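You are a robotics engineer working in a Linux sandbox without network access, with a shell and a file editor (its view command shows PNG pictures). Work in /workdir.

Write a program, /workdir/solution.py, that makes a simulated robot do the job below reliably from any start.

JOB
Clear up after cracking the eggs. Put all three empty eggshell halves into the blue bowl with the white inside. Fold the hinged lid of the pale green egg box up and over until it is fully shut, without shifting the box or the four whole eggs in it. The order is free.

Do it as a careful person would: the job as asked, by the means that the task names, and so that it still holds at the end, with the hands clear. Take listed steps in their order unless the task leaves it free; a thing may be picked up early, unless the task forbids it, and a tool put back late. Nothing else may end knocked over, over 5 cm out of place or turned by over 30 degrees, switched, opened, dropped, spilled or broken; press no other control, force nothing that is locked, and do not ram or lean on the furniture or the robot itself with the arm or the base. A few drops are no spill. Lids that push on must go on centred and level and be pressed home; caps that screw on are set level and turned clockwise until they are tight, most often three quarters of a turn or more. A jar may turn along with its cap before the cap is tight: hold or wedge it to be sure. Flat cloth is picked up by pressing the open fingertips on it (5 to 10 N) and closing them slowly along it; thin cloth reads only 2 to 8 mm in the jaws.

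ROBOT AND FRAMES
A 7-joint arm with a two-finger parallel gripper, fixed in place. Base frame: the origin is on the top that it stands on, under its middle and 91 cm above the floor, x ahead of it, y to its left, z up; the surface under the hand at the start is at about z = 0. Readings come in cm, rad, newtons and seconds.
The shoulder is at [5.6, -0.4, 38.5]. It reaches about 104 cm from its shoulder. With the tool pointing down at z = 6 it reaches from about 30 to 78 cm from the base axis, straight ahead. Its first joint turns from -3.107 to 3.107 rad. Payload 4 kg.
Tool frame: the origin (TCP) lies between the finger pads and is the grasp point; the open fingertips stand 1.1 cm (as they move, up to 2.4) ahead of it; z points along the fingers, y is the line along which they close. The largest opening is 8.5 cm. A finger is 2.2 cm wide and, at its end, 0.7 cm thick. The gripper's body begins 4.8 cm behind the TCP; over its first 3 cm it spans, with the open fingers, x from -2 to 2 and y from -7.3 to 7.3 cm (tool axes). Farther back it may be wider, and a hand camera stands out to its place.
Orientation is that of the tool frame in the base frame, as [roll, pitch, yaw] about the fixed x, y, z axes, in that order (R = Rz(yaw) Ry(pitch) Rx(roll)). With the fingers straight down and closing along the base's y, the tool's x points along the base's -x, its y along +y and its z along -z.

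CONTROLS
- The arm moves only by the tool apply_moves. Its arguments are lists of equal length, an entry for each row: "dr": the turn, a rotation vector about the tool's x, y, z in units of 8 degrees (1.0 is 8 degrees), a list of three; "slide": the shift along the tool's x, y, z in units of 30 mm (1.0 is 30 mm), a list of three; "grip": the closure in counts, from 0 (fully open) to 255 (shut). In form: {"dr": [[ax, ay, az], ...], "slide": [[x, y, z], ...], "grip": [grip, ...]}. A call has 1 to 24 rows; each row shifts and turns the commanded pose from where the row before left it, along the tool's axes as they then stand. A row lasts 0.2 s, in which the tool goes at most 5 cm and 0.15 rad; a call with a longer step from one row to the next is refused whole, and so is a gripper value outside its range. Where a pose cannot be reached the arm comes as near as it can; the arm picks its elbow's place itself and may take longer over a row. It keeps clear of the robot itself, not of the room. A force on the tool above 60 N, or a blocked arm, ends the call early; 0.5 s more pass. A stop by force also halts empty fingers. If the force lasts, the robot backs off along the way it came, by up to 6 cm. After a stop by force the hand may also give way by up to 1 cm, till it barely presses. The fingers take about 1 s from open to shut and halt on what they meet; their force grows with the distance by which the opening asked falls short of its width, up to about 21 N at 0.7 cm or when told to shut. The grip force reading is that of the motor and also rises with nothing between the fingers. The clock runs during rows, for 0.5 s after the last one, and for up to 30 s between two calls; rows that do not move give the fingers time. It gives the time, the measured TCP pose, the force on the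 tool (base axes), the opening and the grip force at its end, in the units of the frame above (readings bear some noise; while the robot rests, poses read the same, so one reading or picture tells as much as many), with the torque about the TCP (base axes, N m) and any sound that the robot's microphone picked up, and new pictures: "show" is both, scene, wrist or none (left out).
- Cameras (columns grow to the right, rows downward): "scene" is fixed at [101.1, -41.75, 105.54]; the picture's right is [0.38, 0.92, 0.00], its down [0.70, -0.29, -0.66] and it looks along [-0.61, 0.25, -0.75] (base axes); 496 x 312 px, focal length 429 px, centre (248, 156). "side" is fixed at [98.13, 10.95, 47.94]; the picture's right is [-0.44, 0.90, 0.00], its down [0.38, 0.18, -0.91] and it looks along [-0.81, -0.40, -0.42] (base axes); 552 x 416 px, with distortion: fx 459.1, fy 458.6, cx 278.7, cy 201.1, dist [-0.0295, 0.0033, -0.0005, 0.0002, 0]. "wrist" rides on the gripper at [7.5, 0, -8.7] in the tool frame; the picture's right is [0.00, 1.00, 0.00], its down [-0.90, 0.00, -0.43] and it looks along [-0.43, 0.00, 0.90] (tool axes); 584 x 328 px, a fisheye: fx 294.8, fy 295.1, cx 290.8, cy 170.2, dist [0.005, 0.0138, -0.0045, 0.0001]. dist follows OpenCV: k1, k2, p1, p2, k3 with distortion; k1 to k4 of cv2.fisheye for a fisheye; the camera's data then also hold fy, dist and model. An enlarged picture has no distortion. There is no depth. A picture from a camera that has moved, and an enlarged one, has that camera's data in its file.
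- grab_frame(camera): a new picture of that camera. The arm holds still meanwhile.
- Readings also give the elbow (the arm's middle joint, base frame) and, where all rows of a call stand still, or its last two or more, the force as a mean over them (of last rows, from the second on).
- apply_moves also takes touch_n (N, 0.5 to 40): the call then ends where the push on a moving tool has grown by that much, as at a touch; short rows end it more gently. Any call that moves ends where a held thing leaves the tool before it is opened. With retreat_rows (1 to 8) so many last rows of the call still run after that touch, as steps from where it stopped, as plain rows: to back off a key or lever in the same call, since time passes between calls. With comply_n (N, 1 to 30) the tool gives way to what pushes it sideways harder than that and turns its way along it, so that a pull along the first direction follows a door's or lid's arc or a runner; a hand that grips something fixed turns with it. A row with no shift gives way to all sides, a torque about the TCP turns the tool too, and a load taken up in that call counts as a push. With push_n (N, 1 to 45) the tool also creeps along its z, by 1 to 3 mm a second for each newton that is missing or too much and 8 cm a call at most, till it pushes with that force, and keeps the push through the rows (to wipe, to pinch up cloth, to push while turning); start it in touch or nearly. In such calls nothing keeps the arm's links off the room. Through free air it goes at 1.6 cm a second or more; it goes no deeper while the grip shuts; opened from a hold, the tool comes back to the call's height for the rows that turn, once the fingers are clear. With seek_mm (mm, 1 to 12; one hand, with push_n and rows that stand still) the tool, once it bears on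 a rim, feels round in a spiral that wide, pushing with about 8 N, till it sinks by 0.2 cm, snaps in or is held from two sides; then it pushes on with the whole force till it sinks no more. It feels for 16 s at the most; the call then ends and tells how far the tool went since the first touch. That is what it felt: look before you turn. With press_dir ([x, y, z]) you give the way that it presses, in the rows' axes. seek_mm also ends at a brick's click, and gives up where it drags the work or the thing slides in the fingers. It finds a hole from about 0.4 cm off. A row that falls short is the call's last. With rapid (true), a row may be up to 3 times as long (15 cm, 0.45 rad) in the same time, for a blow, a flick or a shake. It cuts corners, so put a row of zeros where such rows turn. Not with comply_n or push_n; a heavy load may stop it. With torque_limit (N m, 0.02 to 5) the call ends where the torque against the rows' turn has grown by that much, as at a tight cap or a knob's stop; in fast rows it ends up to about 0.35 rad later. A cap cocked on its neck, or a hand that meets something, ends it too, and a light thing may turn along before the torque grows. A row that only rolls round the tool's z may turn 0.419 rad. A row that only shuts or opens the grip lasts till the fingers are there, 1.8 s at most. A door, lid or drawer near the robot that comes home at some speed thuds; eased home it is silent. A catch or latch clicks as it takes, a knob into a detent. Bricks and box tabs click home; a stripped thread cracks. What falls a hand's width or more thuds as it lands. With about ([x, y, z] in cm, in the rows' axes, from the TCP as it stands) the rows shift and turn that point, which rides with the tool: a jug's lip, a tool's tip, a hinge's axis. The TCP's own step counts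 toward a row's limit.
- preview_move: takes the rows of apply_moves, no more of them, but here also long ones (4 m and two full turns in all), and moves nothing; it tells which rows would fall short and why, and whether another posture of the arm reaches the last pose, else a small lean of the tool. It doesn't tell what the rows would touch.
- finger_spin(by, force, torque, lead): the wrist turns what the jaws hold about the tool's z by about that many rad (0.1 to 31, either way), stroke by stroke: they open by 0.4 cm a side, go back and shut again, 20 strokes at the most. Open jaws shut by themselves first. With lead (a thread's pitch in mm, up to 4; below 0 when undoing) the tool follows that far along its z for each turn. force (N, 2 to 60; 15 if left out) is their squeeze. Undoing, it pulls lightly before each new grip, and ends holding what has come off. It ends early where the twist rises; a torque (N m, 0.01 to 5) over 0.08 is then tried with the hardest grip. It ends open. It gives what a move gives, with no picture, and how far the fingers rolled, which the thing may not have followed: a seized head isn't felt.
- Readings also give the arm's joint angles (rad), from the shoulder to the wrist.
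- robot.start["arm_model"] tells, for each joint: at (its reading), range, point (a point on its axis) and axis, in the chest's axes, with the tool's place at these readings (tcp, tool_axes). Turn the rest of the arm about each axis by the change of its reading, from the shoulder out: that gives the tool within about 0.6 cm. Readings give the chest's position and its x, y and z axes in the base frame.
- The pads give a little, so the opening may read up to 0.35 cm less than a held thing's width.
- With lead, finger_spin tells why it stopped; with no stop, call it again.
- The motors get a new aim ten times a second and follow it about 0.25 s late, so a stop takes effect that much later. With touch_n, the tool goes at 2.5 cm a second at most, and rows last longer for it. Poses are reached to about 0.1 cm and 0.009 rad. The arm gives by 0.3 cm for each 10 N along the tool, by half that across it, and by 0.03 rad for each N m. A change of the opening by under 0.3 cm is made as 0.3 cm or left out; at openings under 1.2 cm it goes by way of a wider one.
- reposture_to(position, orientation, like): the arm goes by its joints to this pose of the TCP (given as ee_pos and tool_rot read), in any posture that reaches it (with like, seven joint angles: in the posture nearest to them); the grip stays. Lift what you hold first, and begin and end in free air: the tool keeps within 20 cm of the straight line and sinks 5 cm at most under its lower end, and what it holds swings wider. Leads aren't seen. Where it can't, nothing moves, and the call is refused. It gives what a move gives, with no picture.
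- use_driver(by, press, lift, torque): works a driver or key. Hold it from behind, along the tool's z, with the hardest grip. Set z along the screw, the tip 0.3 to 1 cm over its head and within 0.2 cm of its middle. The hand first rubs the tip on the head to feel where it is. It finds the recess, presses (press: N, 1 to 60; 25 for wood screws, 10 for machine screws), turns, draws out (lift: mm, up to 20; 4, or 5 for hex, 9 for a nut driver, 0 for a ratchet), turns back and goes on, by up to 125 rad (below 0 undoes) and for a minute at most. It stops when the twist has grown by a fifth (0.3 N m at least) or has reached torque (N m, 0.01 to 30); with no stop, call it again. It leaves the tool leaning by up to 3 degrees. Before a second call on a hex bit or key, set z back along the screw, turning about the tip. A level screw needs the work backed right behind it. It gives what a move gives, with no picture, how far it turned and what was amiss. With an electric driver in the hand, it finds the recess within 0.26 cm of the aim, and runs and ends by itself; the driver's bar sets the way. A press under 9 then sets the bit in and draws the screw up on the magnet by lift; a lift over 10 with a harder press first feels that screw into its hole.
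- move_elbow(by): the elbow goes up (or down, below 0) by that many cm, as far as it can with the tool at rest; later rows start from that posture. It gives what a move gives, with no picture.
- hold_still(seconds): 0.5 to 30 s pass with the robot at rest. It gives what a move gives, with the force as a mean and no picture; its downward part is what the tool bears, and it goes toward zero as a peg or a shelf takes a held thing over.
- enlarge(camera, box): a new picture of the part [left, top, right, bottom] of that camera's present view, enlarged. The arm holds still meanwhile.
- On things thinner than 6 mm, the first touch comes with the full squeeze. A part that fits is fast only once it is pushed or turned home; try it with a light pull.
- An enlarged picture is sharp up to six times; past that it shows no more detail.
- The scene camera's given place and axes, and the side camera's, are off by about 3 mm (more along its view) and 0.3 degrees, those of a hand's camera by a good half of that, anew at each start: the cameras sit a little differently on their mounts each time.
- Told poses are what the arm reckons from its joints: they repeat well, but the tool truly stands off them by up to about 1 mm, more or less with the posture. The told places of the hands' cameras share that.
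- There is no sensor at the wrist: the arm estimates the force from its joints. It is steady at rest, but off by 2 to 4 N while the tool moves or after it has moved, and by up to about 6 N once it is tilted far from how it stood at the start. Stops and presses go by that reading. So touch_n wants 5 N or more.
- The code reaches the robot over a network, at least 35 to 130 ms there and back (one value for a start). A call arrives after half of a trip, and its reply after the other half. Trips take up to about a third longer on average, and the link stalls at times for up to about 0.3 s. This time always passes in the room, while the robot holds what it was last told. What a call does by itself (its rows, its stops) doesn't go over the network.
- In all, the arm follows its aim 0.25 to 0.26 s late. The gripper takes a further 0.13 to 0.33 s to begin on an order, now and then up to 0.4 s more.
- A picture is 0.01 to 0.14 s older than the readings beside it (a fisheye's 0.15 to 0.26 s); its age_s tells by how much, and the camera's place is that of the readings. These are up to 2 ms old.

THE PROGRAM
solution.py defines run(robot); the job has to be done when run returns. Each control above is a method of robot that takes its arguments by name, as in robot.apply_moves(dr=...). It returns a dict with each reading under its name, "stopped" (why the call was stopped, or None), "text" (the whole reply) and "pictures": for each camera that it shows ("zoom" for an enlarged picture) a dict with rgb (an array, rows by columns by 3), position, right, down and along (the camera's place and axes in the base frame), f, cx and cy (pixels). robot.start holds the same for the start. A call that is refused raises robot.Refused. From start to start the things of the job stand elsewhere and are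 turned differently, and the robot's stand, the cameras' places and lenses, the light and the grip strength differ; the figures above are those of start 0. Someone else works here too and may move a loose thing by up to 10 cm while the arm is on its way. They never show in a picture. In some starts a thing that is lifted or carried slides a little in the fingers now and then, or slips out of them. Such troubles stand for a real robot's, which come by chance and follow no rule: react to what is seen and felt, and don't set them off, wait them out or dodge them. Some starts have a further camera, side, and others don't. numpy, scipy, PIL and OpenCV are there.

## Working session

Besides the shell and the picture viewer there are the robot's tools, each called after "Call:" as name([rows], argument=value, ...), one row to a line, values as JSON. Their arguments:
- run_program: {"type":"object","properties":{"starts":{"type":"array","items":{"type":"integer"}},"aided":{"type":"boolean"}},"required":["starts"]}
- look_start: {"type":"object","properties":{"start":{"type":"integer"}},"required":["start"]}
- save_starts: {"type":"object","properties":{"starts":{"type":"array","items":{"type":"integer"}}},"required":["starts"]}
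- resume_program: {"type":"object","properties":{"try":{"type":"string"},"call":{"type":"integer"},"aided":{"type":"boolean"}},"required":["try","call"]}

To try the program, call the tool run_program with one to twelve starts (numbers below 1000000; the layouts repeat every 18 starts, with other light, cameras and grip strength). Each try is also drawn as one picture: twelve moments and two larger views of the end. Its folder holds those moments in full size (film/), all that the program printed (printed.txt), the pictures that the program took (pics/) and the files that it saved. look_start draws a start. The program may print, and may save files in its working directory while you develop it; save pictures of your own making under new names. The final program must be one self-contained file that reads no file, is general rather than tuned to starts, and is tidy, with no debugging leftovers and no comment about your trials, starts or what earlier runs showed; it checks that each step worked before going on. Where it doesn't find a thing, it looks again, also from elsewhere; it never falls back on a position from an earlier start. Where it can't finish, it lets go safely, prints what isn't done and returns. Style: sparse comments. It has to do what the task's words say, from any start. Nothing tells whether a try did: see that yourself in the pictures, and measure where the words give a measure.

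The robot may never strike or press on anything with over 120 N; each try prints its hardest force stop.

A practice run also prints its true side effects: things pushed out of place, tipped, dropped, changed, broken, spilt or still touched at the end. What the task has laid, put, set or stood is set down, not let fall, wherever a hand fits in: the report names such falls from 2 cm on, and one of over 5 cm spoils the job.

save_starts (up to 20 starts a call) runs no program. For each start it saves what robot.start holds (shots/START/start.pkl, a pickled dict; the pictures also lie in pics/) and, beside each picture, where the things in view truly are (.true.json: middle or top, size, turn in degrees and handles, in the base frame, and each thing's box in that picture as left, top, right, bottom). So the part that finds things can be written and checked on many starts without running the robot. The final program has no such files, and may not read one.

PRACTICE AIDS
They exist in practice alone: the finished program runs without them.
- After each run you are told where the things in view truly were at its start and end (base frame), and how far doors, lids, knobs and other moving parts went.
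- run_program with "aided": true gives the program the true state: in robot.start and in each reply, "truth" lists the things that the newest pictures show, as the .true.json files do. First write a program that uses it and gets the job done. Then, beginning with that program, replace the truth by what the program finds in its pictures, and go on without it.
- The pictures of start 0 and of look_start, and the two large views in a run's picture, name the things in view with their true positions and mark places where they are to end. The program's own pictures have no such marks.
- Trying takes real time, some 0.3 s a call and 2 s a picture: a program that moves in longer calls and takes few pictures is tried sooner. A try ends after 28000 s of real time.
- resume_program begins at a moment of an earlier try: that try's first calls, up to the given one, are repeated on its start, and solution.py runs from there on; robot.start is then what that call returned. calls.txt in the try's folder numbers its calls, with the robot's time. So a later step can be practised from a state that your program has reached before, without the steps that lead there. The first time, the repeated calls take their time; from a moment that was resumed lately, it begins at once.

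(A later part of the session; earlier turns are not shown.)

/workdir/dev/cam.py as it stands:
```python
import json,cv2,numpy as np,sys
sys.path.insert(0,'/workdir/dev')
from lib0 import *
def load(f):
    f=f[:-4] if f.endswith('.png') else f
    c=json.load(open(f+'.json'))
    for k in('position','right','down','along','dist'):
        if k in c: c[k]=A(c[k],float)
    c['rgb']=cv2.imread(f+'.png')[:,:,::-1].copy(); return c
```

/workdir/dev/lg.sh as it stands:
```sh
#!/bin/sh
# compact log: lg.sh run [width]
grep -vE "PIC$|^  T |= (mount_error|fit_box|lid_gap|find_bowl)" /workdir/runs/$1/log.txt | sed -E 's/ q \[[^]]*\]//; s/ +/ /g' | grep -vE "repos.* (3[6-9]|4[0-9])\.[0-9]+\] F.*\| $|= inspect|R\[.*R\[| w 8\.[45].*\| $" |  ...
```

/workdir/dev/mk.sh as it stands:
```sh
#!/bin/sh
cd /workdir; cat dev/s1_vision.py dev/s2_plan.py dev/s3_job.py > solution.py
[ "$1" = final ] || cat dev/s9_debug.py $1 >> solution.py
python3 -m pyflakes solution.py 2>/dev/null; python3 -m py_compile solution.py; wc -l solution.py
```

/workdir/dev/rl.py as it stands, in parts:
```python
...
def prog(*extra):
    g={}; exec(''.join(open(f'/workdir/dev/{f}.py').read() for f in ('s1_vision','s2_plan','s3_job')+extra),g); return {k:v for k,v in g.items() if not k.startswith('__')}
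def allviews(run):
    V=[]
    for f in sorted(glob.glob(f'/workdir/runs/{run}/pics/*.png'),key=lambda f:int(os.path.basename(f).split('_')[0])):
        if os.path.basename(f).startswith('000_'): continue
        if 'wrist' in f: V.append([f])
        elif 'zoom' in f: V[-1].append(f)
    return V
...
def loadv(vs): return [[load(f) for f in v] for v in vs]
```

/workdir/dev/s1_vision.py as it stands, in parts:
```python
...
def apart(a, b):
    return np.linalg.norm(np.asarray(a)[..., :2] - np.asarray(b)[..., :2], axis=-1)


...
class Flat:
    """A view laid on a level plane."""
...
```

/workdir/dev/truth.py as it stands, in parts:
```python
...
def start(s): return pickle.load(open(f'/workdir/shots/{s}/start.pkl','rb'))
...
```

Call:
run_program(starts=[45001,45013], aided=true)

```text
start 45001: the program ran to its end; ended at 492 s after 381 calls; force stops 0; side effects: none; picture: runs/033_start45001/film.png
truly, at the start (base frame, cm): egg shell middle [46.3, -9.3, 3.7], turned 160.0 degrees; egg bowl middle [22.0, -32.0, 3.4], turned 180.0 degrees; egg shell middle [20.9, -16.3, 1.3], turned -81.0 degrees; egg shell middle [23.0, -8.4, 1.4], turned -8.0 degrees; egg box lid middle [39.8, -29.0, 4.1], turned to 150.0 degrees (shut 0.0, open 150.0); waffle iron lid middle [55.0, 16.5, 19.5], turned to 122.0 degrees (shut 0.0, open 122.0); cutting board middle [51.5, -1.2, 1.1], turned 178.0 degrees; dishcloth middle [49.8, 5.1, 2.8], its own corners [[57.8, 12.1, 2.5], [42.8, 12.8, 2.5], [42.4, 12.2, 3.1], [57.5, 11.9, 3.1]], 53% lying open; egg middle [53.5, -29.0, 3.2], turned -155.0 degrees; egg middle [48.5, -29.0, 3.1], turned -95.0 degrees; waffle iron plug middle [76.5, -19.7, 6.2], turned 180.0 degrees; egg box middle [51.0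, -29.0, 1.7], turned 90.0 degrees; waffle iron cord middle [69.3, 2.4, 0.5]; egg middle [53.4, -34.1, 3.1], turned 85.0 degrees; egg middle [48.5, -34.1, 3.2], turned 144.0 degrees; dial middle [52.0, -47.0, 4.8], turned to 0.0 degrees (shut 0.0, open 355.0)
truly, at the end (base frame, cm): egg shell middle [21.8, -30.0, 2.4], turned 64.0 degrees; egg bowl middle [22.0, -32.0, 3.4], turned 180.0 degrees; egg shell middle [20.3, -33.4, 2.2], turned -13.0 degrees; egg shell middle [23.9, -33.2, 2.3], turned 173.0 degrees; egg box lid middle [51.0, -29.0, 5.9], turned to -0.0 degrees (shut 0.0, open 150.0); waffle iron lid middle [55.0, 16.5, 19.5], turned to 122.0 degrees (shut 0.0, open 122.0); dishcloth middle [49.8, 5.1, 2.8], its own corners [[57.8, 12.1, 2.5], [42.8, 12.8, 2.5], [42.4, 12.2, 3.1], [57.5, 11.9, 3.1]], 53% lying open; paper towel middle [32.9, 18.3, 0.0], its own corners [[38.5, 33.2, 0.0], [23.7, 31.2, 0.0], [27.3, 3.5, 0.0], [42.2, 5.5, 0.0]], 100% lying open; batter ladle middle [20.3, 18.5, 3.0], turned -90.0 degrees; cutting board middle [51.5, -1.2, 1.1], turned 178.0 degrees
truly, parts that move: egg box lid turns from 0 (shut) to 150 (open) degrees: 150 at the start, -0 to 150 on the way, -0 at the end; waffle iron lid turns from 0 (shut) to 122 (open) degrees: 122 at the start, 122 to 122 on the way, 122 at the end; dial turns from 0 (shut) to 355 (open) degrees: 0 at the start, 0 to 0 on the way, 0 at the end; cane syrup bottle flip lid turns from 0 (shut) to 150 (open) degrees: -0 at the start, -0 to -0 on the way, -0 at the end
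The shells are in the bowl and the egg box is shut.

start 45013: the program ran to its end; ended at 474 s after 382 calls; force stops 0; side effects: none; picture: runs/033_start45013/film.png
truly, at the start (base frame, cm): egg shell middle [41.4, -12.5, 3.7], turned 31.0 degrees; egg bowl middle [16.7, -26.9, 3.4], turned 70.0 degrees; egg shell middle [16.5, -11.1, 1.3], turned 18.0 degrees; egg shell middle [26.4, -5.8, 1.4], turned -172.0 degrees; egg box lid middle [34.8, -29.0, 4.1], turned to 150.0 degrees (shut 0.0, open 150.0); waffle iron lid middle [50.0, 16.5, 19.5], turned to 122.0 degrees (shut 0.0, open 122.0); dishcloth middle [44.8, 5.1, 2.8], its own corners [[52.8, 12.1, 2.5], [37.8, 12.8, 2.5], [37.4, 12.2, 3.1], [52.5, 11.9, 3.1]], 53% lying open; cutting board middle [46.5, -1.2, 1.1], turned 178.0 degrees; waffle iron cord middle [64.3, 2.4, 0.5]; waffle iron plug middle [71.5, -19.7, 6.2], turned 180.0 degrees; egg middle [48.5, -29.0, 3.2], turned -155.0 degrees; egg middle [43.5, -29.0, 3.1], turned -95.0 degrees; egg box middle [46.0, -29.0, 1.7], turned 90.0 degrees; egg middle [48.4, -34.1, 3.1], turned 85.0 degrees; egg middle [43.5, -34.1, 3.2], turned 144.0 degrees; paper towel middle [27.9, 18.3, 0.0], its own corners [[33.5, 33.2, 0.0], [18.7, 31.2, 0.0], [22.3, 3.5, 0.0], [37.2, 5.5, 0.0]], 100% lying open
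truly, at the end (base frame, cm): egg shell middle [16.3, -24.4, 2.3], turned -13.0 degrees; egg bowl middle [16.7, -26.9, 3.4], turned 70.0 degrees; egg shell middle [15.2, -28.4, 2.1], turned 104.0 degrees; egg shell middle [19.0, -27.6, 2.2], turned 44.0 degrees; egg box lid middle [46.0, -29.0, 5.9], turned to -0.0 degrees (shut 0.0, open 150.0); waffle iron lid middle [50.1, 16.4, 19.5], turned to 122.0 degrees (shut 0.0, open 122.0); dishcloth middle [44.8, 5.1, 2.8], its own corners [[52.8, 12.1, 2.5], [37.8, 12.8, 2.5], [37.4, 12.2, 3.1], [52.5, 11.9, 3.1]], 53% lying open; paper towel middle [27.9, 18.3, 0.0], its own corners [[33.5, 33.2, 0.0], [18.7, 31.2, 0.0], [22.3, 3.5, 0.0], [37.2, 5.5, 0.0]], 100% lying open; cutting board middle [46.5, -1.2, 1.1], turned 178.0 degrees; batter ladle middle [15.3, 18.5, 3.0], turned -90.0 degrees; waffle iron middle [49.9, 39.5, 4.7], turned -180.0 degrees
truly, parts that move: egg box lid turns from 0 (shut) to 150 (open) degrees: 150 at the start, -0 to 150 on the way, -0 at the end; waffle iron lid turns from 0 (shut) to 122 (open) degrees: 122 at the start, 122 to 122 on the way, 122 at the end; cane syrup bottle flip lid turns from 0 (shut) to 150 (open) degrees: -0 at the start, -0 to -0 on the way, -0 at the end; dial turns from 0 (shut) to 355 (open) degrees: 0 at the start, 0 to 0 on the way, 0 at the end
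The shells are in the bowl and the egg box is shut.
```

```bash
cd /workdir && dev/mk.sh final; grep -vE "PIC$|^  T |= (mount_error|fit_box|lid_gap|find_bowl|find_shells|find_posts|inspect)" runs/033_start45013/log.txt | sed -E 's/ +/ /g' | awk '/waffle/{print prev; print} {prev=$0}' | cut -c1-220; echo; grep -nE "SCENE|plan_" runs/033_start45013/log.txt | cut -c1-250
```

```text
923 solution.py
 ~ egg box lid [ 34.8 -29. 4.1] 150.0
 ~ waffle iron lid [50. 16.5 19.5] 122.0
 ~ waffle iron lid [50. 16.5 19.5] 122.0
 ~ waffle iron cord [64.3 2.4 0.5] None
2 repos 0 t 9.7 [39.55, -1.02, 38.42] F [-0.8, 0.8, 0.0] w 8.53 0.2 q [-0.08 -0.12 -0.04 2.09 -0.01 0.85 0.01] | 
 ~ waffle iron lid [50.1 16.4 19.5] 122.0
4 repos 0 t 12.6 [37.05, 13.19, 38.41] F [-1.1, -0.4, 1.8] w 8.53 0.0 q [ 0.44 -0.1 -0.07 2.08 0.15 0.88 -0.48] | 
 ~ waffle iron [49.9 39.5 4.7] 0
 ~ egg box lid [ 46. -29. 5.9] -0.0
 ~ waffle iron plug [ 71.5 -19.7 6.2] 90

95:  = SCENE S box B[ 40.8  -29.03  -0.2  150.  ] bowl [ 16.75 -26.97   6.7 ] loose [Sh[ 41.5  -12.55   5.21]0.00[0. 0.] Sh[ 16.48 -11.1    2.61]2.64[0. 0.] Sh[26.58 -5.83  2.86]2.82[0. 0.]] binned []
96:  = plan_lid 1
148:  = SCENE S box B[ 40.8  -28.89   0.07   0.  ] bowl [ 16.8  -26.95   6.7 ] loose [Sh[ 41.5  -12.55   5.21]0.00[0. 0.] Sh[ 16.48 -11.1    2.61]2.64[0. 0.] Sh[26.58 -5.83  2.86]2.82[0. 0.]] binned []
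149:  = plan_grasp P[ 41.5  -12.55   5.61]z[-0. -0. -1.]
163:  = plan_set_down P[ 16.32 -24.65   4.1 ]z[-0. -0. -1.]
210:  = SCENE S box B[ 40.85 -29.08   1.87   0.  ] bowl [ 16.84 -26.95   6.7 ] loose [Sh[ 16.48 -11.1    2.61]2.64[0. 0.] Sh[26.58 -5.83  2.86]2.82[0. 0.]] binned [[ 16.34 -24.47   3.86]]
211:  = plan_grasp P[ 16.67 -11.3    2.97]z[-0.21  0.22 -0.95]
225:  = plan_set_down P[ 15.1  -28.52   4.1 ]z[ 0. -0. -1.]
272:  = SCENE S box B[ 40.85 -29.03   1.53   0.  ] bowl [ 16.78 -26.9    6.7 ] loose [Sh[26.58 -5.83  2.86]2.82[0. 0.]] binned [[ 16.37 -24.47   3.96] [ 15.35 -28.54   3.51]]
273:  = plan_grasp P[26.67 -5.85  3.26]z[-0.1   0.03 -0.99]
287:  = plan_set_down P[ 19.4  -27.71   4.09]z[-0.03  0.06 -1.  ]
335:  = SCENE S box B[ 40.85 -29.     1.33   0.  ] bowl [ 16.82 -26.95   6.7 ] loose [] binned [[ 16.32 -24.42   3.75] [ 15.31 -28.57   3.49] [ 19.11 -27.76   3.75]]
```

```bash
cd /workdir && dev/lg.sh 033_start45001 200 | grep -vE "find_shells|find_posts" | tail -75; diff <(grep -v -E "enlarge|grab_frame|hold_still" runs/032_start45001/calls.txt | tail -75) <(grep -v -E "enlarge|grab_frame|hold_still" runs/033_start45001/calls.txt| tail -74) -y -W 80 | head -90
```

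```text
114 repos 0 t 146.9 [36.24, -14.82, 23.0] F [1.5, -1.9, -2.1] w 0.12 0.3 | 
115 apply 4 t 148.2 [36.21, -14.91, 9.87] F [1.5, -1.7, -2.4] w 0.12 0.1 | 
119 apply 23 6 t 155.3 [36.18, -21.34, 3.71] F [2.7, -0.4, -2.8] w 0.12 0.1 | 
120 apply 24 12 t 161.4 [42.81, -22.17, 14.38] F [0.6, -2.4, -1.1] w 0.12 0.1 | 
 ~ egg box lid [ 44.4 -29. 9.2] 77.8
121 apply 21 12 t 167.1 [53.48, -27.14, 11.21] F [1.1, -2.2, -2.7] w 0.12 0.0 | ['heard: click']
 ~ egg box lid [ 51. -29. 5.9] -0.0
 ~ waffle iron plug [ 76.5 -19.7 6.2] 90
122 apply 15 6 t 170.0 [53.51, -27.21, 9.53] F [1.1, -0.1, -1.7] w 0.07 0.1 | stopped in row 11: the force on the tool changed by as much as was asked; the commanded pose now lies on the row's line, a
123 apply 7 t 172.0 [53.47, -27.26, 31.57] F [2.5, -1.3, -2.3] w 0.12 0.0 | 
 = SCENE S box B[ 45.86 -29.08 -0.13 0. ] bowl [ 21.93 -32.33 6.7 ] loose [Sh[46.6 -9.41 5.25]0.00[0. 0.] Sh[ 20.86 -16.36 2.55]2.63[0. 0.] Sh[22.95 -8.5 2.79]2.89[0. 0.]] binned []
 = plan_grasp P[46.6 -9.41 5.65]z[ 0. -0. -1.]
175 apply 1 t 234.7 [38.64, -7.56, 38.38] F [1.4, -1.1, -0.6] w 6.25 0.2 | 
176 repos 0 t 237.0 [46.6, -9.42, 22.99] F [0.9, 0.3, -0.3] w 6.25 0.1 | 
 ~ waffle iron cord [69.3 2.4 0.5] None
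177 apply 3 t 238.2 [46.62, -9.43, 14.68] F [0.9, -0.2, -1.1] w 6.25 0.0 | 
181 apply 1 t 240.3 [46.53, -9.37, 12.14] F [0.2, 1.5, 0.0] w 6.25 0.1 | 
182 apply 17 6 t 244.3 [46.5, -9.4, 5.69] F [2.4, 1.3, 0.9] w 6.25 0.1 | 
183 apply 1 t 246.8 [46.48, -9.38, 5.7] F [1.7, 0.0, -0.1] w 3.95 16.3 | 
184 apply 6 t 248.6 [46.42, -9.42, 23.06] F [0.3, -1.1, -2.9] w 3.95 16.6 | 
 ~ egg shell [46.3 -9.3 21.1] 1
 = plan_set_down P[ 21.67 -30. 4.1 ]z[-0. -0. -1.]
185 repos 0 t 251.8 [21.63, -30.05, 23.03] F [0.2, 0.1, -0.2] w 3.95 16.4 | 
 ~ egg shell [ 21.6 -29.9 21.1] 0
189 apply 4 t 254.5 [21.72, -29.9, 10.99] F [1.3, 0.1, 0.0] w 3.92 15.5 | 
 ~ egg shell [ 21.7 -29.8 9.1] 1
190 apply 18 6 t 258.7 [21.75, -30.17, 4.24] F [1.3, 0.4, 0.4] w 3.92 15.6 | 
 ~ egg shell [ 21.8 -30. 2.3] 1
191 apply 1 t 259.9 [21.75, -30.17, 4.24] F [1.2, 0.4, 0.4] w 4.85 0.1 | 
192 apply 6 t 261.7 [21.75, -30.14, 23.02] F [-0.4, 0.1, 0.4] w 4.85 0.1 | 
 = SCENE S box B[ 45.86 -29. -0.87 0. ] bowl [ 21.9 -32.33 6.7 ] loose [Sh[ 20.86 -16.36 2.55]2.63[0. 0.] Sh[22.95 -8.5 2.79]2.89[0. 0.]] binned [[ 21.75 -30.33 3.9 ]]
 = plan_grasp P[ 20.92 -16.43 2.95]z[-0.07 0.08 -0.99]
244 apply 1 t 317.1 [28.58, -24.88, 38.38] F [1.6, 1.4, -2.5] w 6.25 0.0 | 
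245 repos 0 t 318.8 [21.56, -17.11, 23.01] F [0.3, -0.7, 0.7] w 6.25 0.1 | 
246 apply 3 t 320.0 [21.52, -17.11, 11.9] F [1.2, -1.0, 0.9] w 6.25 0.0 | 
250 apply 1 t 322.3 [21.46, -16.92, 9.39] F [-0.2, -0.3, 0.0] w 6.25 0.0 | 
251 apply 17 6 t 326.3 [20.97, -16.49, 2.98] F [1.3, -1.1, 0.4] w 6.25 0.1 | 
252 apply 1 t 328.2 [20.97, -16.46, 3.0] F [2.1, 0.4, -0.4] w 3.95 16.1 | 
 ~ egg shell [ 20.8 -16.3 1.3] 1
253 apply 6 t 330.1 [21.63, -17.22, 23.05] F [0.7, -1.4, -0.8] w 3.95 16.1 | 
 ~ egg shell [ 21.5 -17.1 21.4] 1
 = plan_set_down P[ 20. -33.72 4.1 ]z[ 0. -0. -1.]
254 repos 0 t 335.7 [20.0, -33.75, 23.03] F [0.8, -0.3, -1.3] w 3.95 16.5 | 
 ~ egg shell [ 20. -33.6 21.3] 6
258 apply 4 t 338.4 [20.19, -33.54, 10.97] F [3.4, 0.4, 0.7] w 3.95 16.2 | 
 ~ egg shell [ 20.2 -33.4 9.3] 6
259 apply 18 6 t 342.6 [20.15, -33.58, 4.22] F [1.5, 0.3, -0.8] w 3.95 15.4 | 
 ~ egg shell [ 20.2 -33.4 2.5] 6
260 apply 1 t 343.6 [20.15, -33.58, 4.22] F [1.6, 0.3, -0.8] w 4.85 0.1 | 
 ~ egg shell [ 20.3 -33.5 2.2] 10
261 apply 6 t 345.5 [20.25, -33.45, 23.0] F [1.6, 0.6, 0.0] w 4.85 0.0 | 
 = SCENE S box B[ 45.86 -29.08 -0.13 0. ] bowl [ 21.9 -32.37 6.7 ] loose [Sh[22.95 -8.5 2.79]2.89[0. 0.]] binned [[ 21.75 -30.32 3.9 ] [ 20.05 -33.89 3.59]]
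 = plan_grasp P[23.12 -8.59 3.17]z[-0.19 0.09 -0.98]
313 apply 1 t 403.8 [36.03, -15.03, 38.43] F [1.0, 0.6, -1.8] w 6.25 0.0 | 
314 repos 0 t 405.6 [24.73, -9.42, 22.99] F [2.7, 1.2, -0.7] w 6.25 0.1 | 
315 apply 3 t 406.8 [24.78, -9.4, 11.9] F [0.8, -1.0, 0.6] w 6.25 0.1 | 
319 apply 1 t 409.0 [24.4, -9.16, 9.58] F [1.9, -1.4, 1.5] w 6.25 0.1 | 
320 apply 17 6 t 413.0 [23.24, -8.62, 3.04] F [1.4, -0.3, -0.5] w 6.25 0.1 | 
321 apply 1 t 415.0 [23.24, -8.62, 3.04] F [1.3, -0.2, -0.1] w 4.0 16.5 | 
 ~ egg shell [22.9 -8.5 1.4] 0
322 apply 6 t 416.9 [24.84, -9.37, 23.05] F [2.9, 1.9, -1.1] w 4.0 16.6 | 
 ~ egg shell [24.6 -9.2 21.4] 0
 = plan_set_down P[ 24.28 -33.42 4.1 ]z[ 0. 0. -1.]
323 repos 0 t 425.0 [24.28, -33.39, 22.94] F [0.1, -0.3, -1.1] w 3.95 15.9 | 
 ~ egg shell [ 24.1 -33.3 21.3] 12
327 apply 4 t 427.7 [24.21, -33.2, 11.08] F [0.0, 0.3, 0.3] w 3.95 15.7 | 
 ~ egg shell [ 24. -33.1 9.5] 12
328 apply 18 6 t 431.9 [24.13, -33.18, 4.1] F [1.6, -0.8, -1.4] w 3.95 16.5 | 
 ~ egg shell [ 20.3 -33.4 2.2] 8
 ~ egg shell [ 23.9 -33. 2.5] 12
329 apply 1 t 433.1 [24.12, -33.14, 4.11] F [2.0, 0.0, -1.0] w 4.85 0.1 | 
 ~ egg shell [ 21.8 -30. 2.4] 3
 ~ egg shell [ 23.9 -33.2 2.3] 5
330 apply 6 t 435.1 [24.14, -33.22, 23.03] F [1.8, 1.3, -2.6] w 4.88 0.0 | 
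 = SCENE S box B[ 45.86 -29.11 -0.13 0.8 ] bowl [ 21.94 -32.38 6.7 ] loose [] binned [[ 21.75 -30.17 3.84] [ 24.03 -33.54 3.69] [ 20.09 -33.77 3.65]]
150 195.4 s reposture_to	      |	150 196.7 s reposture_to
156 198.7 s reposture_to	      |	156 200.0 s reposture_to
162 201.7 s reposture_to	      |	162 203.0 s reposture_to
168 205.0 s reposture_to	      |	168 206.3 s reposture_to
174 235.1 s reposture_to	      |	174 233.5 s reposture_to
175 236.5 s apply_moves		      |	175 234.7 s apply_moves
176 238.8 s reposture_to	      |	176 237.0 s reposture_to
177 240.0 s apply_moves		      |	177 238.2 s apply_moves
181 242.1 s apply_moves		      |	181 240.3 s apply_moves
182 246.1 s apply_moves		      |	182 244.3 s apply_moves
183 248.6 s apply_moves		      |	183 246.8 s apply_moves
184 250.5 s apply_moves		      |	184 248.6 s apply_moves
185 253.8 s reposture_to	      |	185 251.8 s reposture_to
189 256.6 s apply_moves		      |	189 254.5 s apply_moves
190 261.1 s apply_moves		      |	190 258.7 s apply_moves
191 261.9 s apply_moves		      |	191 259.9 s apply_moves
192 263.1 s apply_moves		      |	192 261.7 s apply_moves
193 264.9 s apply_moves		      |	193 263.6 s reposture_to
194 266.8 s reposture_to	      |	194 265.2 s apply_moves
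195 268.4 s apply_moves		      |	195 268.2 s reposture_to
196 271.3 s reposture_to	      |	201 271.4 s reposture_to
202 274.5 s reposture_to	      |	207 274.4 s reposture_to
208 277.6 s reposture_to	      |	213 277.7 s reposture_to
214 280.9 s reposture_to	      |	219 280.9 s reposture_to
220 284.0 s reposture_to	      |	225 284.0 s reposture_to
226 287.2 s reposture_to	      |	231 287.3 s reposture_to
232 290.3 s reposture_to	      |	237 290.6 s reposture_to
238 293.5 s reposture_to	      |	243 315.9 s reposture_to
244 321.2 s reposture_to	      |	244 317.1 s apply_moves
245 322.6 s apply_moves		      |	245 318.8 s reposture_to
246 324.2 s reposture_to	      |	246 320.0 s apply_moves
247 325.4 s apply_moves		      |	250 322.3 s apply_moves
251 327.5 s apply_moves		      |	251 326.3 s apply_moves
252 331.5 s apply_moves		      |	252 328.2 s apply_moves
253 333.5 s apply_moves		      |	253 330.1 s apply_moves
254 335.5 s apply_moves		      |	254 335.7 s reposture_to
255 341.9 s reposture_to	      |	258 338.4 s apply_moves
259 344.7 s apply_moves		      |	259 342.6 s apply_moves
260 348.9 s apply_moves		      |	260 343.6 s apply_moves
261 350.1 s apply_moves		      |	261 345.5 s apply_moves
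262 352.0 s apply_moves		      |	262 351.5 s reposture_to
263 358.9 s reposture_to	      |	263 352.9 s apply_moves
264 360.3 s apply_moves		      |	264 355.7 s reposture_to
265 363.2 s reposture_to	      |	270 359.0 s reposture_to
271 366.4 s reposture_to	      |	276 362.0 s reposture_to
277 369.5 s reposture_to	      |	282 365.3 s reposture_to
283 372.8 s reposture_to	      |	288 368.4 s reposture_to
289 375.9 s reposture_to	      |	294 371.5 s reposture_to
295 379.1 s reposture_to	      |	300 374.7 s reposture_to
301 382.2 s reposture_to	      |	306 377.8 s reposture_to
307 385.3 s reposture_to	      |	312 402.6 s reposture_to
313 412.1 s reposture_to	      |	313 403.8 s apply_moves
314 413.5 s apply_moves		      |	314 405.6 s reposture_to
315 415.1 s reposture_to	      |	315 406.8 s apply_moves
316 416.3 s apply_moves		      |	319 409.0 s apply_moves
320 418.5 s apply_moves		      |	320 413.0 s apply_moves
321 422.5 s apply_moves		      |	321 415.0 s apply_moves
322 424.4 s apply_moves		      |	322 416.9 s apply_moves
323 426.2 s apply_moves		      |	323 425.0 s reposture_to
324 433.2 s reposture_to	      |	327 427.7 s apply_moves
328 435.9 s apply_moves		      |	328 431.9 s apply_moves
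329 440.1 s apply_moves		      |	329 433.1 s apply_moves
330 441.3 s apply_moves		      |	330 435.1 s apply_moves
331 443.3 s apply_moves		      |	331 442.9 s reposture_to
332 450.0 s reposture_to	      |	332 444.3 s apply_moves
333 451.6 s apply_moves		      |	333 447.3 s reposture_to
334 454.6 s reposture_to	      |	339 450.5 s reposture_to
340 457.8 s reposture_to	      |	345 453.6 s reposture_to
346 460.9 s reposture_to	      |	351 456.9 s reposture_to
352 464.2 s reposture_to	      |	357 460.1 s reposture_to
358 467.3 s reposture_to	      |	363 463.2 s reposture_to
364 470.4 s reposture_to	      |	369 466.4 s reposture_to
370 473.6 s reposture_to	      |	375 469.5 s reposture_to
376 476.8 s reposture_to	      |	381 491.9 s reposture_to
382 501.6 s reposture_to	      <
```

```bash
cd /workdir && cat dev/t23.py; ls runs/032_start45001/pics | wc -l; ls runs/032_start45001/pics | sed -n '1,10p;150,175p'; ls runs/032_start45001/film; ls runs/033_start45013/film; head -12 runs/033_start45013/log.txt | cut -c1-200
```

```text
from rl import *
globals().update(prog())
rows=[]
for run in sys.argv[1:]:
    c=np.array([float(x) for x in re.findall(r'bowl \[([^\]]*)\]',open(f'/workdir/runs/{run}/log.txt').read())[0].split()])
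    V=allviews(run); W=[v for v in V if len(v)==4]; S=[W[i:i+8] for i in range(0,len(W),8)][-4:]
    r=[]
    for s in S:
        X=loadv(s); X.sort(key=lambda v:apart(v[0]['position'],c))
        f=Flat(X[1],c,7.5,0.05,2.6); r.append(np.clip((np.exp(f.colour)-8),0,255)[::-1,:,::-1])
    rows.append(np.hstack(r))
cv2.imwrite('v.png',np.vstack(rows).astype(np.uint8))
414
000_scene.json
000_scene.png
000_side.json
000_side.png
000_wrist.json
000_wrist.png
007_wrist.json
007_wrist.png
008_zoom.json
008_zoom.png
158_zoom.png
161_wrist.json
161_wrist.png
162_zoom.json
162_zoom.png
163_zoom.json
163_zoom.png
164_zoom.json
164_zoom.png
167_wrist.json
167_wrist.png
168_zoom.json
168_zoom.png
169_zoom.json
169_zoom.png
170_zoom.json
170_zoom.png
173_wrist.json
173_wrist.png
174_zoom.json
174_zoom.png
175_zoom.json
175_zoom.png
176_zoom.json
176_zoom.png
180_wrist.json
00_0s.png
01_26s.png
02_46s.png
03_91s.png
04_111s.png
05_133s.png
06_178s.png
07_235s.png
08_276s.png
09_342s.png
10_434s.png
11_502s.png
00_0s.png
01_24s.png
02_42s.png
03_96s.png
04_114s.png
05_139s.png
06_172s.png
07_223s.png
08_262s.png
09_340s.png
10_409s.png
11_474s.png
1 apply 8  t 2.2 [42.58, -1.11, 38.38] F [0.3, -0.7, 1.6] w 8.53 0.0 q [-1.32  0.56 -1.86  2.01  0.8   1.12  2.34] |  
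    ~ egg shell [ 41.4 -12.5   3.7] 0
    ~ egg bowl [ 16.7 -26.9   3.4] 0
    ~ egg shell [ 16.5 -11.1   1.3] 0
    ~ egg shell [26.4 -5.8  1.4] 0
    ~ egg box lid [ 34.8 -29.    4.1] 150.0
    ~ waffle iron lid [50.  16.5 19.5] 122.0
    ~ waffle iron cord [64.3  2.4  0.5] None
2 repos 0  t 9.7 [39.55, -1.02, 38.42] F [-0.8, 0.8, 0.0] w 8.53 0.2 q [-0.08 -0.12 -0.04  2.09 -0.01  0.85  0.01] |  
    ~ waffle iron lid [50.1 16.4 19.5] 122.0
3 apply 1  t 10.5 [39.55, -1.02, 38.4] F [-0.7, 0.8, 0.1] w 8.53 0.2 q [-0.08 -0.11 -0.04  2.09 -0.01  0.85  0.01] |  
4 repos 0  t 12.6 [37.05, 13.19, 38.41] F [-1.1, -0.4, 1.8] w 8.53 0.0 q [ 0.44 -0.1  -0.07  2.08  0.15  0.88 -0.48] |  
```

View /workdir/runs/033_start45013/film.png

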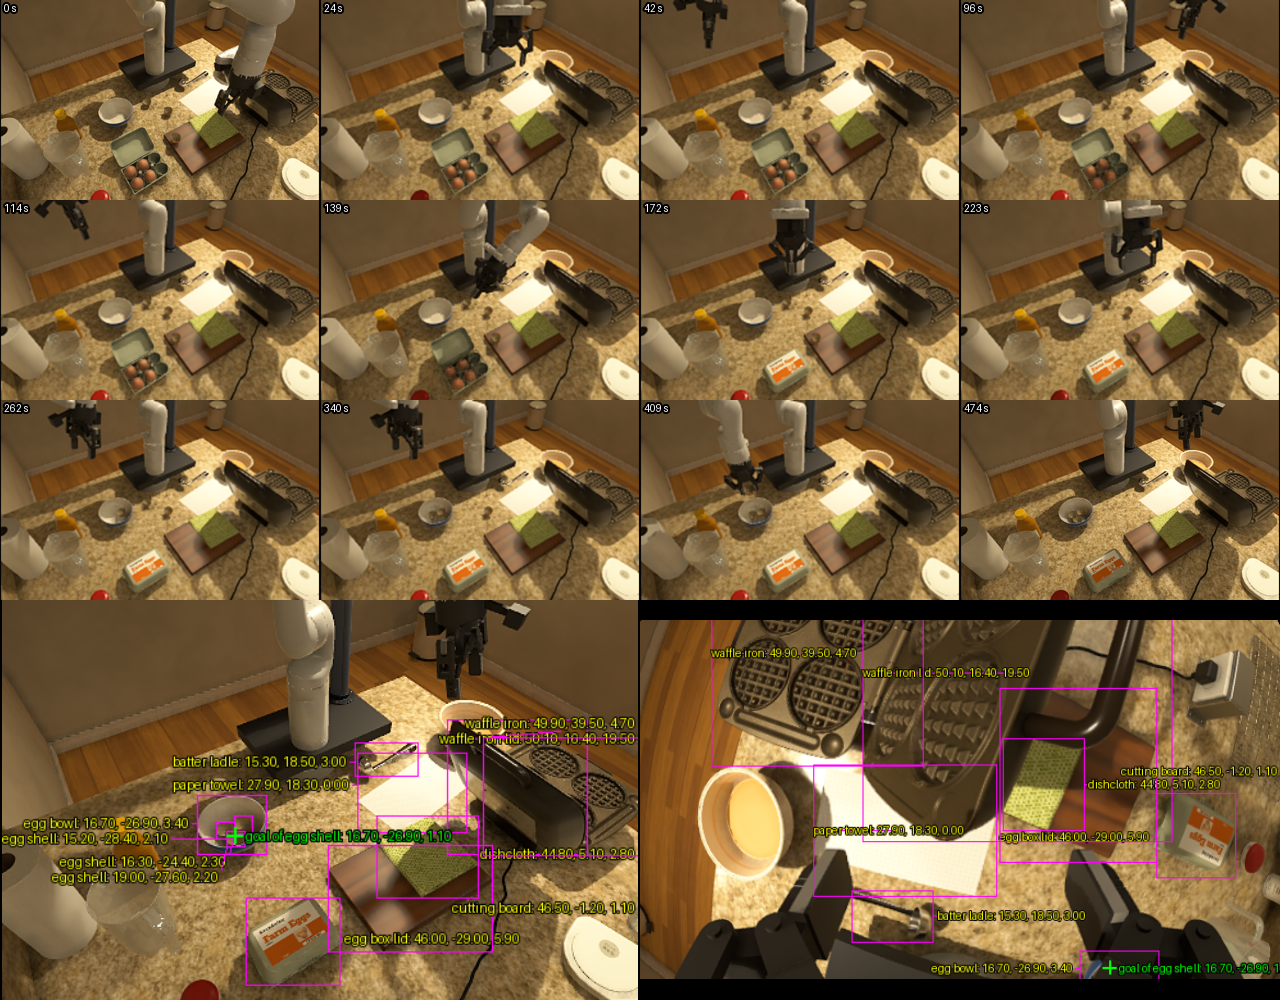

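```bash
cd /workdir/dev && cat rl.py; ls ../shots | head -50; python3 - <<'E'
import pickle,glob
s=pickle.load(open(sorted(glob.glob('/workdir/shots/*/start.pkl'))[0],'rb'))
print(s.keys()); print(s['arm_model'])
E
```

```text
"run loader: looks(run) -> list of (kind, views, truth); kind = SCENE or the finder that used a close view"
import sys,glob,json,re,os; sys.path.insert(0,'/workdir/dev')
from cam import load
import numpy as np
np.set_printoptions(precision=2,suppress=True,linewidth=200)
def prog(*extra):
    g={}; exec(''.join(open(f'/workdir/dev/{f}.py').read() for f in ('s1_vision','s2_plan','s3_job')+extra),g); return {k:v for k,v in g.items() if not k.startswith('__')}
def allviews(run):
    V=[]
    for f in sorted(glob.glob(f'/workdir/runs/{run}/pics/*.png'),key=lambda f:int(os.path.basename(f).split('_')[0])):
        if os.path.basename(f).startswith('000_'): continue
        if 'wrist' in f: V.append([f])
        elif 'zoom' in f: V[-1].append(f)
    return V
def looks(run):
    V=allviews(run); k=0; cur=[]; th=[]; out=[]
    for l in open(f'/workdir/runs/{run}/log.txt'):
        if l.strip().endswith('PIC'): cur.append(V[k]); k+=1
        elif l.startswith('  T '):
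            for t in json.loads(l[4:]):
                if not any(o['name']==t['name'] and np.linalg.norm(np.subtract(o['centre'],t['centre']))<.5 for o in th): th.append(t)
        elif l.startswith('  = ') and cur:
            out.append(('SCENE' if len(cur[0])==4 else l.split()[1],cur,th)); cur=[]; th=[]
    return out
def surveys(run): return [(v,t) for k,v,t in looks(run) if k=='SCENE']
def loadv(vs): return [[load(f) for f in v] for v in vs]
0
1
10
11
12
13
14
15
16
17
18
19
2
20
21
22
23
24
25
26
27
28
29
3
30
31
32
33
34
35
4
5
6
7
8
9
dict_keys(['stopped', 'text', 'clock', 'ee_pos', 'tool_rot', 'ft_force', 'ft_torque', 'gripper_width', 'gripper_force', 'joint angles', 'elbow', 'chest position', 'chest axes', 'pictures', 'arm_model'])
{'at': [-0.79116, 0.29287, 0.05201, 1.63188, -0.01641, 1.21597, -2.29581], 'range': [[-3.05433, 3.05433], [-2.19911, 2.19911], [-3.05433, 3.05433], [0.03491, 2.53073], [-3.05433, 3.05433], [-2.04204, 2.04204], [-3.05433, 3.05433]], 'point': [[6.0, 0.0, -12.83], [5.62, -0.38, 0.0], [9.43, -5.14, 20.15], [14.18, -9.04, 40.28], [27.61, -23.26, 33.05], [34.21, -30.69, 29.39], [34.24, -30.69, 12.64]], 'axis': [[0.0, 0.0, 1.0], [0.7112, 0.703, 0.0], [-0.2029, 0.2053, -0.9574], [0.7452, 0.6667, -0.015], [-0.6217, 0.7026, 0.3462], [0.749, 0.6626, 0.0003], [-0.001, 0.0007, 1.0]], 'slides': [False, False, False, False, False, False, False], 'tcp': [34.26, -30.7, -1.56], 'tool_axes': [[-1.0, 0.0008, -0.001], [0.0008, 1.0, -0.0007], [0.001, -0.0007, -1.0]]}
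```

```bash
cd /workdir/dev && cat > t30.py <<'E'
from rl import *
globals().update(prog())
run=sys.argv[1]; c=np.array([float(sys.argv[2]),float(sys.argv[3]),6.7])
V=allviews(run); W=[v for v in V if len(v)==4]; S=[W[i:i+8] for i in range(0,len(W),8)][-4:]
r=[]
for s in S:
    X=loadv(s); X.sort(key=lambda v:apart(v[0]['position'],c))
    f=Flat(X[0],c,7.5,0.05,2.6); r.append(np.clip((np.exp(f.colour)-8),0,255)[::-1,:,::-1])
rows=[np.hstack(r)]
C=[v for v in V if len(v)==2]; X=[v for v in loadv(C) if v[0]['position'][2]<36 and apart(v[0]['position'],c)<12]
r=[np.clip((np.exp(Flat(v,c,7.5,0.05,2.6).colour)-8),0,255)[::-1,:,::-1] for v in X][-3:]
r=[r[0]*0]+r
rows.append(np.hstack(r))
cv2.imwrite('v.png',np.vstack(rows).astype(np.uint8))
E
python3 t30.py 032_start45001 22 -32.3
```

```text
(no output)
```

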